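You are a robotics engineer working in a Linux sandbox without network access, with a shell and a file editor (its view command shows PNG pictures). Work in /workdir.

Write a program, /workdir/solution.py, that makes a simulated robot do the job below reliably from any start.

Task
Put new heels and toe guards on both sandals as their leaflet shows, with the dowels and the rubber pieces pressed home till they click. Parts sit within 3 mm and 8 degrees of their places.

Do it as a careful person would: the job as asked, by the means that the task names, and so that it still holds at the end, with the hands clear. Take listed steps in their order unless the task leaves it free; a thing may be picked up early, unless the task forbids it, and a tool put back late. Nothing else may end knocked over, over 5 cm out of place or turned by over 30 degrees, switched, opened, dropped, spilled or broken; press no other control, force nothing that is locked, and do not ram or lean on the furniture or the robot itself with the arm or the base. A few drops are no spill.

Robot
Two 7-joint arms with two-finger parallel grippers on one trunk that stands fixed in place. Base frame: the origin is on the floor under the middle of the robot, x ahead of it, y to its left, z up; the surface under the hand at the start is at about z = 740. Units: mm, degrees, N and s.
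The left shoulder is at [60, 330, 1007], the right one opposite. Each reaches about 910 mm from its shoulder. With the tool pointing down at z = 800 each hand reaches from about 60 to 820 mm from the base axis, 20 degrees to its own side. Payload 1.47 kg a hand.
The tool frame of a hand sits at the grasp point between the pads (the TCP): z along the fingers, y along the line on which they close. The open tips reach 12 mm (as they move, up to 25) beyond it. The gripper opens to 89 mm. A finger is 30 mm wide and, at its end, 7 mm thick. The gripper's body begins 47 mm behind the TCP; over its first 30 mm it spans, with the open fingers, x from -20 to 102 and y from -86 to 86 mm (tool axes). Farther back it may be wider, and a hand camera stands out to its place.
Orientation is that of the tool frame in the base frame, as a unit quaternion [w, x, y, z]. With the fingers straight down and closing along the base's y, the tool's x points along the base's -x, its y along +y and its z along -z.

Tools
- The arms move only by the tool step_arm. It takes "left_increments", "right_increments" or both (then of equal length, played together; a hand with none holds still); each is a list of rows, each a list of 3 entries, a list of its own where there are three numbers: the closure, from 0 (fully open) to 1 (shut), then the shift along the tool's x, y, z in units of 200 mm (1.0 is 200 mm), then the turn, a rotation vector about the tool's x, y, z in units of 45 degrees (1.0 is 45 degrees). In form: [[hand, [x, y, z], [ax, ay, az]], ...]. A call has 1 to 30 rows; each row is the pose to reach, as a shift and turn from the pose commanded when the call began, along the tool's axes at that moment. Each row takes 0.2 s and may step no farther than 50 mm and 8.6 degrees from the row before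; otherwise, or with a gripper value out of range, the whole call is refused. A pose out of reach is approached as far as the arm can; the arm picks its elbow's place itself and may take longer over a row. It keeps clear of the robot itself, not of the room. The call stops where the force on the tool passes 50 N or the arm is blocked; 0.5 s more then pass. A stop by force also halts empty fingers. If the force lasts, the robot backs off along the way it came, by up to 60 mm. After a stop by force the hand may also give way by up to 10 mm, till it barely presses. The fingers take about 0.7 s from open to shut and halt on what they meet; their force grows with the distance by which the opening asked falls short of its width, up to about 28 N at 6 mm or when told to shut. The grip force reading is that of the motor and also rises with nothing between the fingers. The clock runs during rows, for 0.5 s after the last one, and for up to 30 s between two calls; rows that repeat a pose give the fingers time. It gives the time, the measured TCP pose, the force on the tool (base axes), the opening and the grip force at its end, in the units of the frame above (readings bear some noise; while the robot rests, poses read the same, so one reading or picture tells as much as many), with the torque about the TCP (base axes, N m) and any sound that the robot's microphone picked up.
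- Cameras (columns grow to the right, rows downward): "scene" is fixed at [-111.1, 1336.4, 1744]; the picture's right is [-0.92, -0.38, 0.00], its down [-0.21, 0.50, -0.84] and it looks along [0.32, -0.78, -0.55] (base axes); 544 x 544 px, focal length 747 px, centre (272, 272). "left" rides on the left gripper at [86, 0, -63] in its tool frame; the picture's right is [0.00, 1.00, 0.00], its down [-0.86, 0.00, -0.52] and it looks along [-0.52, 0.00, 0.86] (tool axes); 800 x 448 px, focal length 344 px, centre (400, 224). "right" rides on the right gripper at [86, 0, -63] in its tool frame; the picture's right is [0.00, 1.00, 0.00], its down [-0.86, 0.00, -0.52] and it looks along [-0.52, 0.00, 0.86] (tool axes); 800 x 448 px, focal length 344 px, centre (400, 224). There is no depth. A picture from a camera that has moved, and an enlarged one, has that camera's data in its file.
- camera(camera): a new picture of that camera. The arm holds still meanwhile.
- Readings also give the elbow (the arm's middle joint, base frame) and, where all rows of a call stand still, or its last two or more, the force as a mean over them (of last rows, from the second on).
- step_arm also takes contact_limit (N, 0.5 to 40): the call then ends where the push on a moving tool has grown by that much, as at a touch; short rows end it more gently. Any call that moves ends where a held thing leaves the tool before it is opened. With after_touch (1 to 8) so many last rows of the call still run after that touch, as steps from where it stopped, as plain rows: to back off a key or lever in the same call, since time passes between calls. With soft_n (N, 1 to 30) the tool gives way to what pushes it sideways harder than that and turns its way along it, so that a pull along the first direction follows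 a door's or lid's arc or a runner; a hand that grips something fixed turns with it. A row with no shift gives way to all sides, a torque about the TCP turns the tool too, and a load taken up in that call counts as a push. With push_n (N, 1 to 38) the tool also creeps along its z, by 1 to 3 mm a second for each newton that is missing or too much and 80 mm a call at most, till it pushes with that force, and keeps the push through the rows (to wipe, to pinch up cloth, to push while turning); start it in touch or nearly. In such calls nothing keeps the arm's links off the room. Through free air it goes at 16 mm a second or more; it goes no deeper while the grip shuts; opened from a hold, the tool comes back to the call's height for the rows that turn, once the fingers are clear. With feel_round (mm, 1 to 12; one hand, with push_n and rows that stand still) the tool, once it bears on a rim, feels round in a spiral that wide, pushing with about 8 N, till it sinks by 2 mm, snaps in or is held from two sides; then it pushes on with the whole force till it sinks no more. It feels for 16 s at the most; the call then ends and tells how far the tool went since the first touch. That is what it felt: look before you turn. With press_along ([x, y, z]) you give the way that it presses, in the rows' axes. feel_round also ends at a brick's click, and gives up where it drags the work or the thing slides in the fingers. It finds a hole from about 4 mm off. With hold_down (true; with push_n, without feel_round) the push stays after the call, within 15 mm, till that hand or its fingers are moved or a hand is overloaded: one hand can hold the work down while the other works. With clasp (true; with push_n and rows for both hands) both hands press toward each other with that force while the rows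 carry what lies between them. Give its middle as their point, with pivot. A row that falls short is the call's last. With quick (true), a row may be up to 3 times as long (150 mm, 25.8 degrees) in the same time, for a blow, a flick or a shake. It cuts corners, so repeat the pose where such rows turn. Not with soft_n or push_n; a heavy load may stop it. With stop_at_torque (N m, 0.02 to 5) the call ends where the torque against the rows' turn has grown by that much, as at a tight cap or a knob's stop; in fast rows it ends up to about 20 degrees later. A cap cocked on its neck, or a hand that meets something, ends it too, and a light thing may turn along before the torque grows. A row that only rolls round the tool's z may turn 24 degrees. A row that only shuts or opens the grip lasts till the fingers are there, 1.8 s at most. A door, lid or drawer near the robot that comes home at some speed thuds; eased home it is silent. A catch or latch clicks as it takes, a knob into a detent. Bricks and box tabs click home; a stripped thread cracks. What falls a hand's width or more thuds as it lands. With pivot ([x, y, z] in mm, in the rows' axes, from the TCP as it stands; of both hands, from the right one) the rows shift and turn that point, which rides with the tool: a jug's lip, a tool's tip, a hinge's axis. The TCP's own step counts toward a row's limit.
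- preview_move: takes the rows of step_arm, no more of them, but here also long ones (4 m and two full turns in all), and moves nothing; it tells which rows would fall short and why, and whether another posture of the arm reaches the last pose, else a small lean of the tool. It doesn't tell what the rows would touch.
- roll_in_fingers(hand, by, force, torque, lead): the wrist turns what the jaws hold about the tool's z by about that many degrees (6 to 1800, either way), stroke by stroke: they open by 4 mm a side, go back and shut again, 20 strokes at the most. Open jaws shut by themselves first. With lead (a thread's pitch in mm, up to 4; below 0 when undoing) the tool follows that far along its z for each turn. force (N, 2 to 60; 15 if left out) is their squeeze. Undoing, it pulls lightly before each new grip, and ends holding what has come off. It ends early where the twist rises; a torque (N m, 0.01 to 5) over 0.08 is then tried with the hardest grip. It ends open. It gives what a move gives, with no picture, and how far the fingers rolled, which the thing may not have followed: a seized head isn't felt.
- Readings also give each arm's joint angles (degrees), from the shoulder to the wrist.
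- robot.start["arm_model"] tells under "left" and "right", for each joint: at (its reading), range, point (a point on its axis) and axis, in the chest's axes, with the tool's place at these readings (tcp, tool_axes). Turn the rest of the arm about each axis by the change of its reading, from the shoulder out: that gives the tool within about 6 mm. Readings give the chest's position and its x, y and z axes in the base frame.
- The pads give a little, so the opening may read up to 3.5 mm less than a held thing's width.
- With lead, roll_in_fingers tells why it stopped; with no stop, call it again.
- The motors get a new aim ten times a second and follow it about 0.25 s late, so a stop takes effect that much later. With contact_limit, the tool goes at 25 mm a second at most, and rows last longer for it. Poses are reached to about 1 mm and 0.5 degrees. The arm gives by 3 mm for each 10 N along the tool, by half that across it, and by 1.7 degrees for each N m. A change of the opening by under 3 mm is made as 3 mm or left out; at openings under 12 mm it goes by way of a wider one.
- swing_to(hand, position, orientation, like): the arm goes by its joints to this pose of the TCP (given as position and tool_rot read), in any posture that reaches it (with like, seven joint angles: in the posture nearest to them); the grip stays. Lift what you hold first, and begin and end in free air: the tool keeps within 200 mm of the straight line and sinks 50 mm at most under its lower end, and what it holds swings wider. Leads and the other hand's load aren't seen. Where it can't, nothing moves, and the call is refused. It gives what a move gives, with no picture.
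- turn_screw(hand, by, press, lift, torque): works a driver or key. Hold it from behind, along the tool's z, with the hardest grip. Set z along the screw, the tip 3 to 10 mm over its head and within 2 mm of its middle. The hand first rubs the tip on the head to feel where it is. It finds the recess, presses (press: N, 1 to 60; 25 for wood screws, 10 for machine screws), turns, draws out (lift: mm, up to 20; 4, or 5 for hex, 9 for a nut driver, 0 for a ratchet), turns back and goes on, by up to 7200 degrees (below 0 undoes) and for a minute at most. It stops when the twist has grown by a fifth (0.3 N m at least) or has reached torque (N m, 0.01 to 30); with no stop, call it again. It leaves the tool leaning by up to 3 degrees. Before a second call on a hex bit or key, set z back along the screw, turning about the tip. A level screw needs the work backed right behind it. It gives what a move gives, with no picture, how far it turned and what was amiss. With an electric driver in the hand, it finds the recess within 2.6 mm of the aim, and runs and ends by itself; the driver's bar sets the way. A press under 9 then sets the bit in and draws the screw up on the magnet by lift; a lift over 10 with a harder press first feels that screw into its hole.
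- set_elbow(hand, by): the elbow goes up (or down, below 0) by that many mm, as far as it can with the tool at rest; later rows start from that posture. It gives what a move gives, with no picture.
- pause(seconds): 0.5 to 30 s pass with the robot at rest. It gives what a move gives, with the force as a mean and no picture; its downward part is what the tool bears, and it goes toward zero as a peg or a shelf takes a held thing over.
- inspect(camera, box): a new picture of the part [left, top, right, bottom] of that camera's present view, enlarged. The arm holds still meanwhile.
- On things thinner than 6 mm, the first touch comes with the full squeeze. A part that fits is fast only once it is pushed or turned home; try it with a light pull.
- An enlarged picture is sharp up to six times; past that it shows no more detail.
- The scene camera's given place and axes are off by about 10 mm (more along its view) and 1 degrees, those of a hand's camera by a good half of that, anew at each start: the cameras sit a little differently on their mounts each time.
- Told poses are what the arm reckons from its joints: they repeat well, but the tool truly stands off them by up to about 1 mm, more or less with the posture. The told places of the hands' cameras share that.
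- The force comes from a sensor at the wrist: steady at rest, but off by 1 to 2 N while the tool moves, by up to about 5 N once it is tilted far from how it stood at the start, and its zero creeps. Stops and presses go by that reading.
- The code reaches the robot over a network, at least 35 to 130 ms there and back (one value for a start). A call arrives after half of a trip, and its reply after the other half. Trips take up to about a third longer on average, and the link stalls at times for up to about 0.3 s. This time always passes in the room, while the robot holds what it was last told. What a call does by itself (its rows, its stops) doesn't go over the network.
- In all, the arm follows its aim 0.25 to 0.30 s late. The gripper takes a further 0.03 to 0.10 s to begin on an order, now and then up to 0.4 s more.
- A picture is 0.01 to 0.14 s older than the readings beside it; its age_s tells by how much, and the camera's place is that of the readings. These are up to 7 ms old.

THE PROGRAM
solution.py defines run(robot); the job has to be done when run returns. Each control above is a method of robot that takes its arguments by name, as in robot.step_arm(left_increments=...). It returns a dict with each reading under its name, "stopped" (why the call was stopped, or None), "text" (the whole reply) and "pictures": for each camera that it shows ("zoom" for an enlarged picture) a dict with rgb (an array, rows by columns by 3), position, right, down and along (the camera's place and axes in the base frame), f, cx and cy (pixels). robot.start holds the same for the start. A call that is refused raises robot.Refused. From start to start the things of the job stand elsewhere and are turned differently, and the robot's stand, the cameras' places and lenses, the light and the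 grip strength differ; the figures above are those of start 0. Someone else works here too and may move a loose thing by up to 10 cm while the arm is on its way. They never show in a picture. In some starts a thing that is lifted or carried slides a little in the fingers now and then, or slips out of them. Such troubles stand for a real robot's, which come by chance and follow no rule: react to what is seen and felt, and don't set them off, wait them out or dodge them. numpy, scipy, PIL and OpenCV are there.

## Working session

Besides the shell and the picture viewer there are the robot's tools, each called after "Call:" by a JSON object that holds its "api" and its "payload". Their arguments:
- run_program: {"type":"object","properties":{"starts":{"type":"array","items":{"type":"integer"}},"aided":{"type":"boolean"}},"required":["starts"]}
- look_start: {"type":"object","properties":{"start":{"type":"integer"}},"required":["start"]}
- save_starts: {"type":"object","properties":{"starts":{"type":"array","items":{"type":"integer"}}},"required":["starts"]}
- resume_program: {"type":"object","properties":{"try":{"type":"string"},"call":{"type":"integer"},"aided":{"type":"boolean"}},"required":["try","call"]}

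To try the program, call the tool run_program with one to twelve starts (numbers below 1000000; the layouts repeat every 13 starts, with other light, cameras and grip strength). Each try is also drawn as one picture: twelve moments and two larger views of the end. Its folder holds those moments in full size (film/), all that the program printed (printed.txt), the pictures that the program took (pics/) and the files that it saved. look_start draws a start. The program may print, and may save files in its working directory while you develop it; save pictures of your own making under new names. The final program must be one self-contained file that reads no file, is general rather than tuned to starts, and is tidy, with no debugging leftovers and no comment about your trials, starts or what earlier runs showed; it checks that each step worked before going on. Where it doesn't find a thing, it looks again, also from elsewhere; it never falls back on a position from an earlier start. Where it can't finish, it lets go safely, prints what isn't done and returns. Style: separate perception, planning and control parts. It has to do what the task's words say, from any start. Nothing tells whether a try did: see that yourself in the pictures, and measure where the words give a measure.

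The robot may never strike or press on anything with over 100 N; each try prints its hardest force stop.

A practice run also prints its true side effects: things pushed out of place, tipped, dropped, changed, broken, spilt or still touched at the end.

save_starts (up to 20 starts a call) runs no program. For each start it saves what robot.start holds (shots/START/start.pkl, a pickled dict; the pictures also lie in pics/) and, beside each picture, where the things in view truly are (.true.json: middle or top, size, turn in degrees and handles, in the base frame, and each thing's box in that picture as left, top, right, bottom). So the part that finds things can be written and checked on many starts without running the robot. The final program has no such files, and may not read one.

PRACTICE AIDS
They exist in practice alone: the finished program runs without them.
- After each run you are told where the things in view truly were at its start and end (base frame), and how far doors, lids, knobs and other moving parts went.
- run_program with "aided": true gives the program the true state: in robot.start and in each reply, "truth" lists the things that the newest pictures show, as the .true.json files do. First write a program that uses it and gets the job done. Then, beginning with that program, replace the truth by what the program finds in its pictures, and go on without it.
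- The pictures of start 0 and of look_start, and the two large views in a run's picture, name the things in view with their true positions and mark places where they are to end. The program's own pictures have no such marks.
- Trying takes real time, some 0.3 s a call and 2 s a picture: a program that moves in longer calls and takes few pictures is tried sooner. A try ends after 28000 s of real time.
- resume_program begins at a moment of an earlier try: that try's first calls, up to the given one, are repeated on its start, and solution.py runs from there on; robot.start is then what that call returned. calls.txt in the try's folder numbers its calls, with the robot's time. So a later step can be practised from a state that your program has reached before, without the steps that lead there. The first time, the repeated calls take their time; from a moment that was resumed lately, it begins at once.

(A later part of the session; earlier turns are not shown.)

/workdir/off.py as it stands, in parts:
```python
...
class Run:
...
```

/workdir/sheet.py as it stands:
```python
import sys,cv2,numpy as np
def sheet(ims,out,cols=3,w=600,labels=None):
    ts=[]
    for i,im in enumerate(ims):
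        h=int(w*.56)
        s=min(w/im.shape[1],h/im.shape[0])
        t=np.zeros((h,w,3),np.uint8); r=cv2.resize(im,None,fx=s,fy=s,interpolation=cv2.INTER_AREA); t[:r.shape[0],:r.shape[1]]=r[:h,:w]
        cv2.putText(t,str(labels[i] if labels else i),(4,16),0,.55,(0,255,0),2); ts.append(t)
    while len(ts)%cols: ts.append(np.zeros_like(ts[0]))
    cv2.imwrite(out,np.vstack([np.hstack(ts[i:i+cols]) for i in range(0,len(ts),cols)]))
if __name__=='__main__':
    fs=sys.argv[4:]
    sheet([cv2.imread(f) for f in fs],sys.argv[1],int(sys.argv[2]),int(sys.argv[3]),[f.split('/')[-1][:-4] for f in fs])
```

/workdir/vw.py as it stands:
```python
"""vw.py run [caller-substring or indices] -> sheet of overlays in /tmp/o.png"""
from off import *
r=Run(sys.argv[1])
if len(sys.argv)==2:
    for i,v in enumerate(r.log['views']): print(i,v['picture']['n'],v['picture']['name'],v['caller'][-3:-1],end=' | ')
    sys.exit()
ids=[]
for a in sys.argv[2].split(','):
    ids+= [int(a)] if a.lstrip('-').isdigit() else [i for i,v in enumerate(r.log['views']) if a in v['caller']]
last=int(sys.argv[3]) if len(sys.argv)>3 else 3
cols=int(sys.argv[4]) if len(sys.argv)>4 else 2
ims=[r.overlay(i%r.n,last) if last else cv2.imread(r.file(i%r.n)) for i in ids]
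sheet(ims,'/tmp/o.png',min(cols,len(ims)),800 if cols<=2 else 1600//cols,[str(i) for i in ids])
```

View /tmp/o.png

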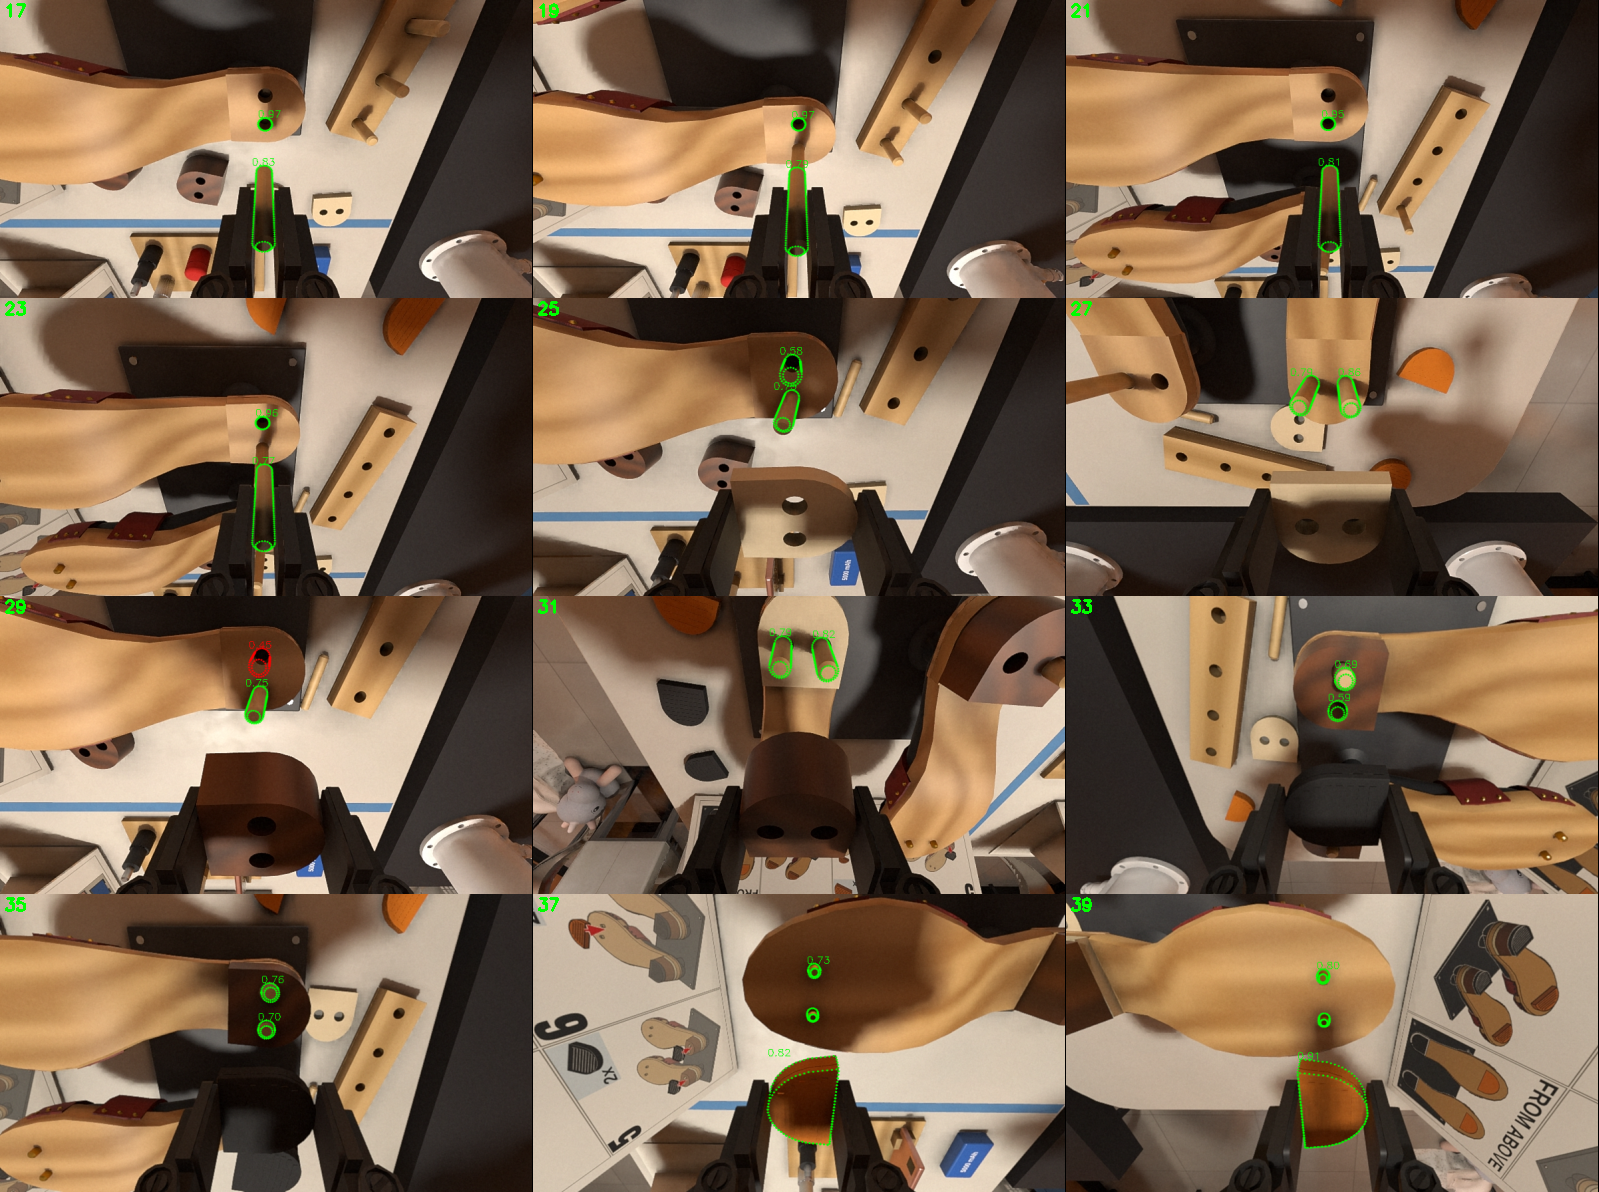

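```bash
cd /workdir && cat > tr.sh <<'E'
#!/bin/bash
# tr.sh run from to
awk -v a="#$2 " -v b="#$3 " 'index($0,a){f=1} f{print} index($0,b){exit}' /workdir/runs/$1/trace.txt | sed -e "s/'stopped in row \([0-9]*\).*force on the tool changed[^']*'/touch \1/" -e 's/np.float64//' -e 's/array//' -e 's/^ *//' -e "s/ {'camera.*//" | cut -c1-${4:-170}
E
chmod +x tr.sh; ./tr.sh 014_start0 53 68; python3 vw.py 014_start0 18,19 0 2
```

```text
#53 l 4 113.7 [379.0, 57.1, 916.6] F [0.3, -0.1, -0.2] w 19.6 j7 -48.6 
CHECKPOINT 53
PLAN dowel 49.0 left [260.41, -3.14, 745.21, 0.0, 0.0, 73.02] (([0., 0., 0.]), (89.92602251867139)) 0.0 False
#54 l 13 117.0 [258.7, -7.0, 877.7] F [0.3, -0.1, 0.3] w 25.5 j7 -48.3 
#55 camera
SIGHT dowel [260.23, -3.58, 744.89, -0.67, 0.74, 73.02] 0.81
#56 l 1 118.0 [258.7, -7.0, 877.7] F [0.1, 0.1, 0.0] w 25.5 j7 -48.3 
#57 l 15 121.6 [259.6, -6.7, 807.6] F [0.1, -0.1, 0.1] w 25.5 j7 -47.5 
#58 l 1 122.6 [259.6, -6.7, 807.6] F [0.2, -0.1, 0.2] w 10.1 j7 -47.5 
#59 l 3 123.8 [258.8, -6.9, 833.0] F [0.5, 0.0, -0.2] w 10.1 j7 -47.8 
#60 l 14 127.2 [381.2, 48.6, 920.5] F [0.4, 0.0, 6.8] w 10.1 j7 -48.4 
#61 l 5 128.8 [381.6, 48.2, 920.2] F [0.6, -0.8, 14.1] w 10.1 j7 -48.7 
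#62 l 5 130.5 [380.1, 48.7, 918.1] F [1.2, -1.0, 17.4] w 10.1 j7 -48.7 
#63 camera
HELD [1.09, -0.32, 0.35, 0.49, 1.04, 0.0] 0.79 TARGET [0.02, 0.0, 0.0, 0.0, 0.0, 0.0] 0.97
#64 l 9 133.0 [375.0, 35.3, 875.8] F [-2.5, -0.3, 1.3] w 9.5 j7 -46.1 
#65 l 5 134.6 [377.5, 33.7, 882.3] F [-4.6, 0.5, -1.2] w 9.5 j7 -45.4 
#66 l 5 136.3 [378.4, 32.4, 885.4] F [-5.1, 0.6, -0.6] w 9.5 j7 -45.9 
GOAL [379.18, 32.46, 865.15, -126.69, 126.52, 0.75] entry z 877.15
#67 l 8 137.3 [378.2, 32.4, 885.1] F [-2.3, 0.1, 0.9] w 9.5 j7 -45.7 [touch 2]
#68 l 1 138.1 [379.0, 31.8, 884.2] F [-4.6, 0.3, 4.0] w 9.5 j7 -45.7 
```

View /tmp/o.png

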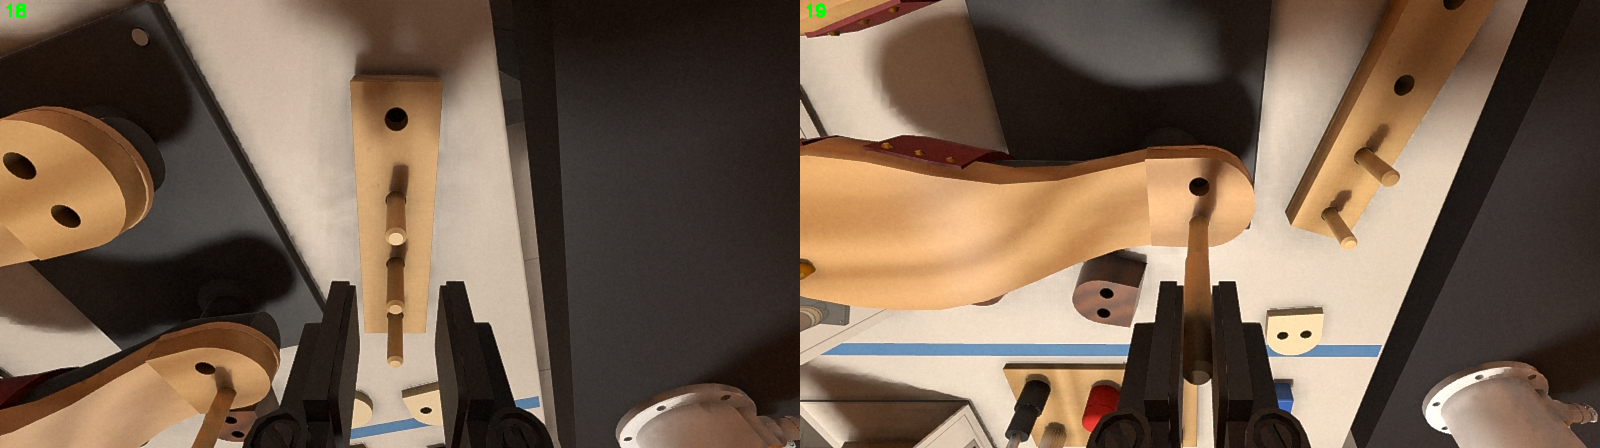

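```bash
cd /workdir && ./tr.sh 014_start0 221 297 150 | sed -e 's/ j7 [-0-9.]*//'
```

```text
#221 r 1 388.1 [380.9, 52.0, 883.3] F [-1.1, -0.9, 21.2] w 49.6 
#222 r 1 389.0 [381.3, 51.7, 882.3] F [-1.9, -1.6, 22.5] w 49.6 
#223 r 1 389.8 [380.6, 50.6, 879.9] F [-0.2, 0.0, 21.6] w 49.6 
#224 r 1 390.6 [378.8, 48.0, 869.4] F [-2.0, -1.6, 16.5] w 49.3 
END False -9.69 15.9
#225 r 4 392.0 [378.8, 51.7, 869.8] F [-1.1, -2.1, 1.8] w 49.3 
#226 r 1 393.0 [378.7, 51.7, 869.7] F [-1.0, -0.4, 0.6] w 59.6 
#227 r 4 394.5 [378.7, 51.9, 919.6] F [-0.8, -0.4, 0.4] w 59.6 
#228 r 1 395.4 [381.3, 51.7, 919.6] F [-0.9, -0.4, 0.3] w 59.6 
#229 r 10 398.0 [381.0, 51.0, 918.0] F [-0.6, -0.4, 0.7] w 0.0 
PRESS [380.42, 50.47, 887.56, 127.28, 127.28, 0.0]
#230 r 11 401.1 [381.6, 50.7, 888.9] F [-0.9, -2.3, 3.6] w 0.0 ['heard: snap', touch 11]
END True 1.34 2.9
#231 r 2 402.1 [381.1, 50.6, 888.9] F [0.8, 0.1, 3.1] w 0.0 
#232 r 3 403.4 [381.0, 50.5, 926.6] F [-0.5, -0.3, 0.4] w 0.0 
CHECKPOINT 232
PLAN heel tip -60.0 right [565.91, -198.25, 740.28, 0.0, 0.0, 105.0] (([-9.99998704,  0.01610028,  0.        ]), (89.90775217805661)) 1.33 False
#233 r 21 408.3 [567.3, -199.0, 835.3] F [-0.8, -0.3, 0.4] w 65.2 
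#234 r 5 409.9 [568.2, -199.0, 837.6] F [-1.1, -0.4, 0.5] w 65.2 
#235 camera
SIGHT heel tip [565.4, -197.79, 740.28, 0.0, 0.0, 105.06] 0.92 [-0.019999999552965164, -0.05000000074505806, -1.1399999856948853]
#236 r 1 410.9 [566.8, -198.4, 837.7] F [-1.1, -0.5, 0.5] w 65.2 
#237 r 15 414.5 [567.2, -198.4, 768.0] F [-1.0, -0.2, 0.5] w 65.2 
#238 r 1 416.3 [567.2, -198.3, 768.6] F [-1.6, -0.6, 3.2] w 47.6 
#239 r 3 417.6 [566.9, -198.7, 792.7] F [-1.1, -0.3, 0.2] w 47.6 
#240 r 26 423.4 [380.0, -26.3, 912.7] F [-0.8, -0.3, 0.4] w 47.6 
#241 camera
TOPS [[0.32, 11.68, 6.06], [-1.87, -10.3, 5.9]] [0.7, 0.76]
HELD [0.09, 0.86, -0.48, 0.12, -1.29, -1.51] 0.61 TARGET [-0.78, 0.69, 0.0, 0.0, 0.0, -5.7] 0.7
#242 r 10 426.2 [379.5, -70.8, 896.2] F [-1.0, -0.2, 0.3] w 49.3 
GOAL [378.87, -71.21, 882.1, 116.74, -125.42, 8.75] entry z 888.1
#243 r 6 428.1 [379.2, -70.9, 883.1] F [-1.0, -0.6, 1.4] w 49.3 [touch 6]
#244 r 1 428.9 [379.4, -70.7, 882.9] F [-1.5, -1.4, 4.4] w 49.3 
#245 r 1 429.8 [379.4, -70.7, 882.7] F [-2.4, -0.8, 7.7] w 49.3 
#246 r 1 430.6 [379.4, -70.8, 882.6] F [-1.6, -0.8, 9.3] w 49.3 
#247 r 1 431.4 [379.8, -70.5, 882.1] F [-1.2, -1.8, 15.3] w 49.3 
#248 r 1 432.2 [379.8, -70.6, 882.0] F [-0.9, -0.2, 16.2] w 49.3 
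#249 r 1 433.0 [379.5, -71.0, 881.6] F [-1.2, -1.1, 17.8] w 49.3 ['heard: snap']
END True -0.5 17.5
#250 r 4 434.5 [379.4, -71.0, 881.6] F [-3.8, 0.1, 1.4] w 49.3 
#251 r 1 435.5 [379.5, -71.1, 881.5] F [-0.8, -0.3, 0.3] w 59.6 
#252 r 4 436.9 [378.9, -71.0, 932.3] F [-0.8, 0.0, 0.3] w 59.6 
CHECKPOINT 252
PLAN toe guard 60.0 right [372.84, -162.92, 740.28, 0.0, 0.0, -17.98] (([0., 0., 0.]), (89.90775217805661)) 0.0 False
#253 r 13 440.4 [378.2, -164.3, 837.4] F [-0.8, -0.4, 0.4] w 47.6 
#254 camera
SIGHT toe guard [372.17, -162.19, 740.28, 0.0, 0.0, -17.84] 0.73 [0.5, 0.8799999952316284, -0.6499999761581421]
#255 r 1 441.4 [378.0, -163.2, 837.5] F [-0.9, -0.5, 0.3] w 47.6 
#256 r 15 445.0 [377.8, -163.4, 767.2] F [-0.8, -0.4, 0.3] w 47.6 
#257 r 1 446.5 [377.7, -163.4, 767.4] F [-0.8, -0.3, 0.3] w 31.6 
#258 r 3 447.8 [377.4, -163.6, 792.0] F [-1.0, -0.4, 0.0] w 31.6 
#259 r 19 452.2 [560.1, 96.1, 911.0] F [-1.1, -0.4, 0.0] w 31.6 
#260 camera
HELD [0.61, 0.76, -0.3, -0.3, 0.01, -0.36] 0.82 TARGET [-0.2, 0.65, 0.0, 0.0, 0.0, 0.04] 0.73
#261 r 10 455.0 [559.7, 50.6, 894.4] F [-1.1, -0.3, 0.0] w 31.6 
GOAL [559.24, 50.5, 879.7, -127.32, 126.6, 0.38] entry z 885.7
#262 r 6 456.8 [559.7, 50.8, 881.7] F [-0.9, -0.2, 0.7] w 32.8 [touch 6]
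#263 r 1 457.7 [559.3, 50.6, 881.7] F [-0.6, -0.3, 2.7] w 32.8 
#264 r 1 458.5 [559.7, 51.0, 881.5] F [-1.9, -1.1, 6.2] w 32.8 
#265 r 1 459.3 [559.7, 51.0, 881.5] F [-1.9, -1.3, 8.4] w 32.8 
#266 r 1 460.1 [559.7, 50.9, 881.5] F [-0.9, 0.2, 10.0] w 32.8 
#267 r 1 460.9 [559.7, 50.8, 881.4] F [-0.2, 0.3, 12.0] w 32.8 
#268 r 1 461.7 [559.7, 50.9, 881.3] F [-2.2, -0.8, 15.8] w 32.8 
#269 r 1 462.6 [559.8, 51.0, 881.3] F [-3.3, -1.7, 18.0] w 32.8 
#270 r 1 463.4 [559.5, 51.0, 880.3] F [-0.6, -0.1, 18.2] w 32.8 ['heard: snap']
END True 0.6 18.2
#271 r 5 465.0 [559.5, 50.9, 880.3] F [-0.3, -0.2, 0.4] w 32.8 
#272 r 1 466.0 [559.5, 50.9, 880.3] F [-0.8, -0.5, 0.2] w 42.0 
#273 r 4 467.4 [559.2, 50.6, 930.6] F [-1.0, 0.0, 0.1] w 42.0 
CHECKPOINT 273
PLAN toe guard -60.0 right [250.84, -147.01, 740.28, 0.0, 0.0, -25.66] (([0., 0., 0.]), (-90.09224782194339)) 0.0 False
#274 r 22 472.5 [270.3, -139.4, 939.1] F [-0.9, -0.4, -0.2] w 47.9 
#275 r 9 474.9 [255.7, -149.0, 836.6] F [-1.0, -0.3, 0.4] w 47.9 
#276 camera
SIGHT toe guard [249.65, -146.95, 740.28, 0.0, 0.0, -25.64] 0.73 [0.5199999809265137, 0.9800000190734863, -0.7200000286102295]
#277 r 1 476.0 [254.4, -148.2, 836.6] F [-0.9, -0.4, 0.2] w 47.9 
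#278 r 15 479.6 [255.0, -148.4, 766.5] F [-1.0, -0.5, 0.0] w 47.9 
#279 r 1 481.1 [255.0, -148.3, 766.5] F [-0.8, -0.4, 0.2] w 31.6 
#280 r 3 482.3 [255.0, -148.6, 791.8] F [-0.9, -0.5, -0.2] w 31.6 
#281 r 19 486.8 [560.0, -113.7, 909.4] F [-1.0, -0.6, -0.2] w 31.6 
#282 camera
HELD [0.23, -0.69, -0.41, 0.14, 0.13, 0.06] 0.91 TARGET [0.26, -0.82, 0.0, 0.0, 0.0, -0.01] 0.8
#283 r 9 489.4 [559.9, -68.2, 893.1] F [-1.0, -0.3, -0.1] w 32.8 
GOAL [559.6, -68.79, 878.92, 127.53, 126.76, -0.01] entry z 884.92
#284 r 6 491.0 [560.0, -68.5, 884.4] F [-1.2, -0.7, 0.4] w 32.8 [touch 5]
#285 r 1 491.8 [559.7, -68.6, 882.2] F [-1.0, -1.1, -0.1] w 32.8 
#286 r 1 492.6 [560.0, -68.9, 880.7] F [-1.0, -0.6, 0.6] w 32.8 
#287 r 1 493.5 [559.3, -69.2, 880.8] F [-0.8, -0.4, 2.9] w 32.8 
#288 r 1 494.3 [559.8, -68.9, 880.7] F [-2.3, -1.1, 6.3] w 32.8 
#289 r 1 495.1 [559.9, -68.5, 880.7] F [-2.6, -2.0, 9.1] w 32.8 
#290 r 1 496.0 [559.9, -68.6, 880.6] F [-2.5, -1.5, 11.6] w 32.8 
#291 r 1 496.8 [560.0, -68.7, 880.6] F [-4.1, -2.3, 14.9] w 32.8 
#292 r 1 497.6 [559.9, -68.8, 880.5] F [-1.6, -1.1, 16.3] w 32.8 
#293 r 1 498.4 [559.6, -69.1, 879.6] F [-3.4, -2.2, 19.0] w 32.8 ['heard: snap']
END True 0.68 19.1
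#294 r 5 500.1 [559.7, -69.1, 879.7] F [-0.8, -0.5, 0.4] w 32.8 
#295 r 1 501.1 [560.6, -68.6, 879.5] F [-1.0, -0.5, 0.0] w 42.0 
#296 r 4 502.5 [559.8, -68.7, 930.5] F [-0.6, -0.7, -0.1] w 42.0 
#297 r 16 506.3 [279.3, -419.3, 1079.2] F [-0.9, -0.5, -0.1] w 42.0 
```

```bash
cd /workdir && python3 - <<'E'
from off import *
r=Run('014_start0')
C=r.log['calls']
print(C[-20][3].keys())
tr=[c for c in C if c[3].get('truth')]
print(len(tr),[c[0] for c in tr][-8:])
for t in tr[-1][3]['truth']: print({k:v for k,v in t.items() if k not in('box',)})
F=np.array([c[3]['right_wrist_force'] for c in C[:16] if 'right_wrist_force' in c[3]]); print(F.min(0),F.max(0))
F=np.array([c[3]['left_wrist_force'] for c in C[16:34] if 'left_wrist_force' in c[3]]); print(F.min(0),F.max(0))
print(C[222][3]['text'][:1500])
E
```

```text
dict_keys(['stopped', 'text', 'clock', 'left_position', 'left_tool_rot', 'left_wrist_force', 'left_wrist_torque', 'left_grip_width', 'left_gripper_force', 'left_joint angles', 'left_elbow', 'right_position', 'right_tool_rot', 'right_wrist_force', 'right_wrist_torque', 'right_grip_width', 'right_gripper_force', 'right_joint angles', 'right_elbow', "right joints allow a turn about the tool's z of", 'chest position', 'chest axes', 'truth'])
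297 [290, 291, 292, 293, 294, 295, 296, 297]
{'name': 'heel lift', 'centre': [378.0, -69.0, 819.0], 'size': [53.0, 56.0, 8.0], 'yaw': -92.0, 'tilt': 0, 'foot_top_z': [815.0, 823.0]}
{'name': 'heel block', 'centre': [378.0, 51.0, 830.0], 'size': [52.0, 55.0, 30.0], 'yaw': -92.0, 'tilt': 0, 'foot_top_z': [815.0, 845.0]}
{'name': 'heel lift', 'centre': [313.0, -38.0, 744.0], 'size': [53.0, 56.0, 8.0], 'yaw': -5.0, 'tilt': 180, 'foot_top_z': [740.0, 748.0]}
{'name': 'heel block', 'centre': [378.0, -69.0, 838.0], 'size': [52.0, 55.0, 30.0], 'yaw': -94.0, 'tilt': 0, 'foot_top_z': [823.0, 853.0]}
{'name': 'dowel', 'centre': [379.0, -81.0, 831.0], 'size': [10.0, 10.0, 56.0], 'yaw': -90.0, 'tilt': 2, 'foot_top_z': [803.0, 859.0]}
{'name': 'dowel', 'centre': [380.0, -59.0, 831.0], 'size': [10.0, 10.0, 56.0], 'yaw': -90.0, 'tilt': 1, 'foot_top_z': [803.0, 859.0]}
{'name': 'heel tip', 'centre': [379.0, 50.0, 859.0], 'size': [47.0, 50.0, 10.0], 'yaw': -101.0, 'tilt': 0, 'foot_top_z': [853.0, 864.0]}
{'name': 'toe guard', 'centre': [559.0, -70.0, 858.0], 'size': [52.0, 33.0, 10.0], 'yaw': -90.0, 'tilt': 0, 'foot_top_z': [853.0, 864.0]}
{'name': 'dowel', 'centre': [328.0, 76.0, 745.0], 'size': [10.0, 10.0, 56.0], 'yaw': 165.0, 'tilt': 90, 'foot_top_z': [738.0, 752.0]}
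{'name': 'dowel', 'centre': [381.0, 61.0, 831.0], 'size': [10.0, 10.0, 56.0], 'yaw': -80.0, 'tilt': 2, 'foot_top_z': [803.0, 859.0]}
{'name': 'heel tip', 'centre': [379.0, -70.0, 859.0], 'size': [47.0, 50.0, 10.0], 'yaw': -94.0, 'tilt': 0, 'foot_top_z': [853.0, 864.0]}
{'name': 'toe guard', 'centre': [560.0, 50.0, 858.0], 'size': [52.0, 33.0, 10.0], 'yaw': -90.0, 'tilt': 0, 'foot_top_z': [853.0, 864.0]}
{'name': 'phone', 'centre': [410.0, 350.0, 779.0], 'size': [128.0, 9.0, 62.0], 'yaw': -90.0, 'tilt': 0, 'foot_top_z': [748.0, 810.0]}
{'name': 'battery pack', 'centre': [300.0, 350.0, 751.0], 'size': [90.0, 43.0, 22.0], 'yaw': -90.0, 'tilt': 0, 'foot_top_z': [740.0, 762.0]}
{'name': 'microphone', 'centre': [480.0, 395.0, 786.0], 'size': [20.0, 20.0, 67.0], 'yaw': -90.0, 'tilt': 0, 'foot_top_z': [753.0, 820.0]}
{'name': 'foam cover', 'centre': [480.0, 315.0, 766.0], 'size': [32.0, 32.0, 36.0], 'yaw': -90.0, 'tilt': 0, 'foot_top_z': [748.0, 784.0]}
[-0.4 -0.3  0. ] [0.3 0.2 0.5]
[-0.2 -0.2 -0.3] [0.3 0.2 0.4]
clock: 389.8
left_position: [279.4, 419.6, 1079.6]
left_tool_rot: [-0.001, -0.571, 0.821, -0.001]
left_wrist_force: [0.0, -0.2, -0.1]
left_wrist_torque: [0.02, -0.01, -0.01]
left_grip_width: 62.4
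left_gripper_force: 0.1
left_joint angles: [-7.4, -48.1, -8.9, 136.4, -6.5, 91.5, -123.9]
left_elbow: [-123.0, 315.0, 1240.9]
right_position: [380.6, 50.6, 879.9]
right_tool_rot: [0.0, 0.772, 0.636, 0.004]
right_wrist_force: [-0.2, 0.0, 21.6]
right_wrist_torque: [0.07, -0.13, 0.01]
right_grip_width: 49.6
right_gripper_force: 27.8
right_joint angles: [62.5, 11.1, -13.1, 118.7, 3.1, 50.0, -31.3]
right_elbow: [120.1, -240.9, 1285.0]
right joints allow a turn about the tool's z of: [240.0, -150.0]
chest position: [-0.0, -0.2, 1007.0]
chest axes: [[1.0, 0.0, 0.0003], [0.0, 1.0, 0.0001], [-0.0003, -0.0001, 1.0]]
```

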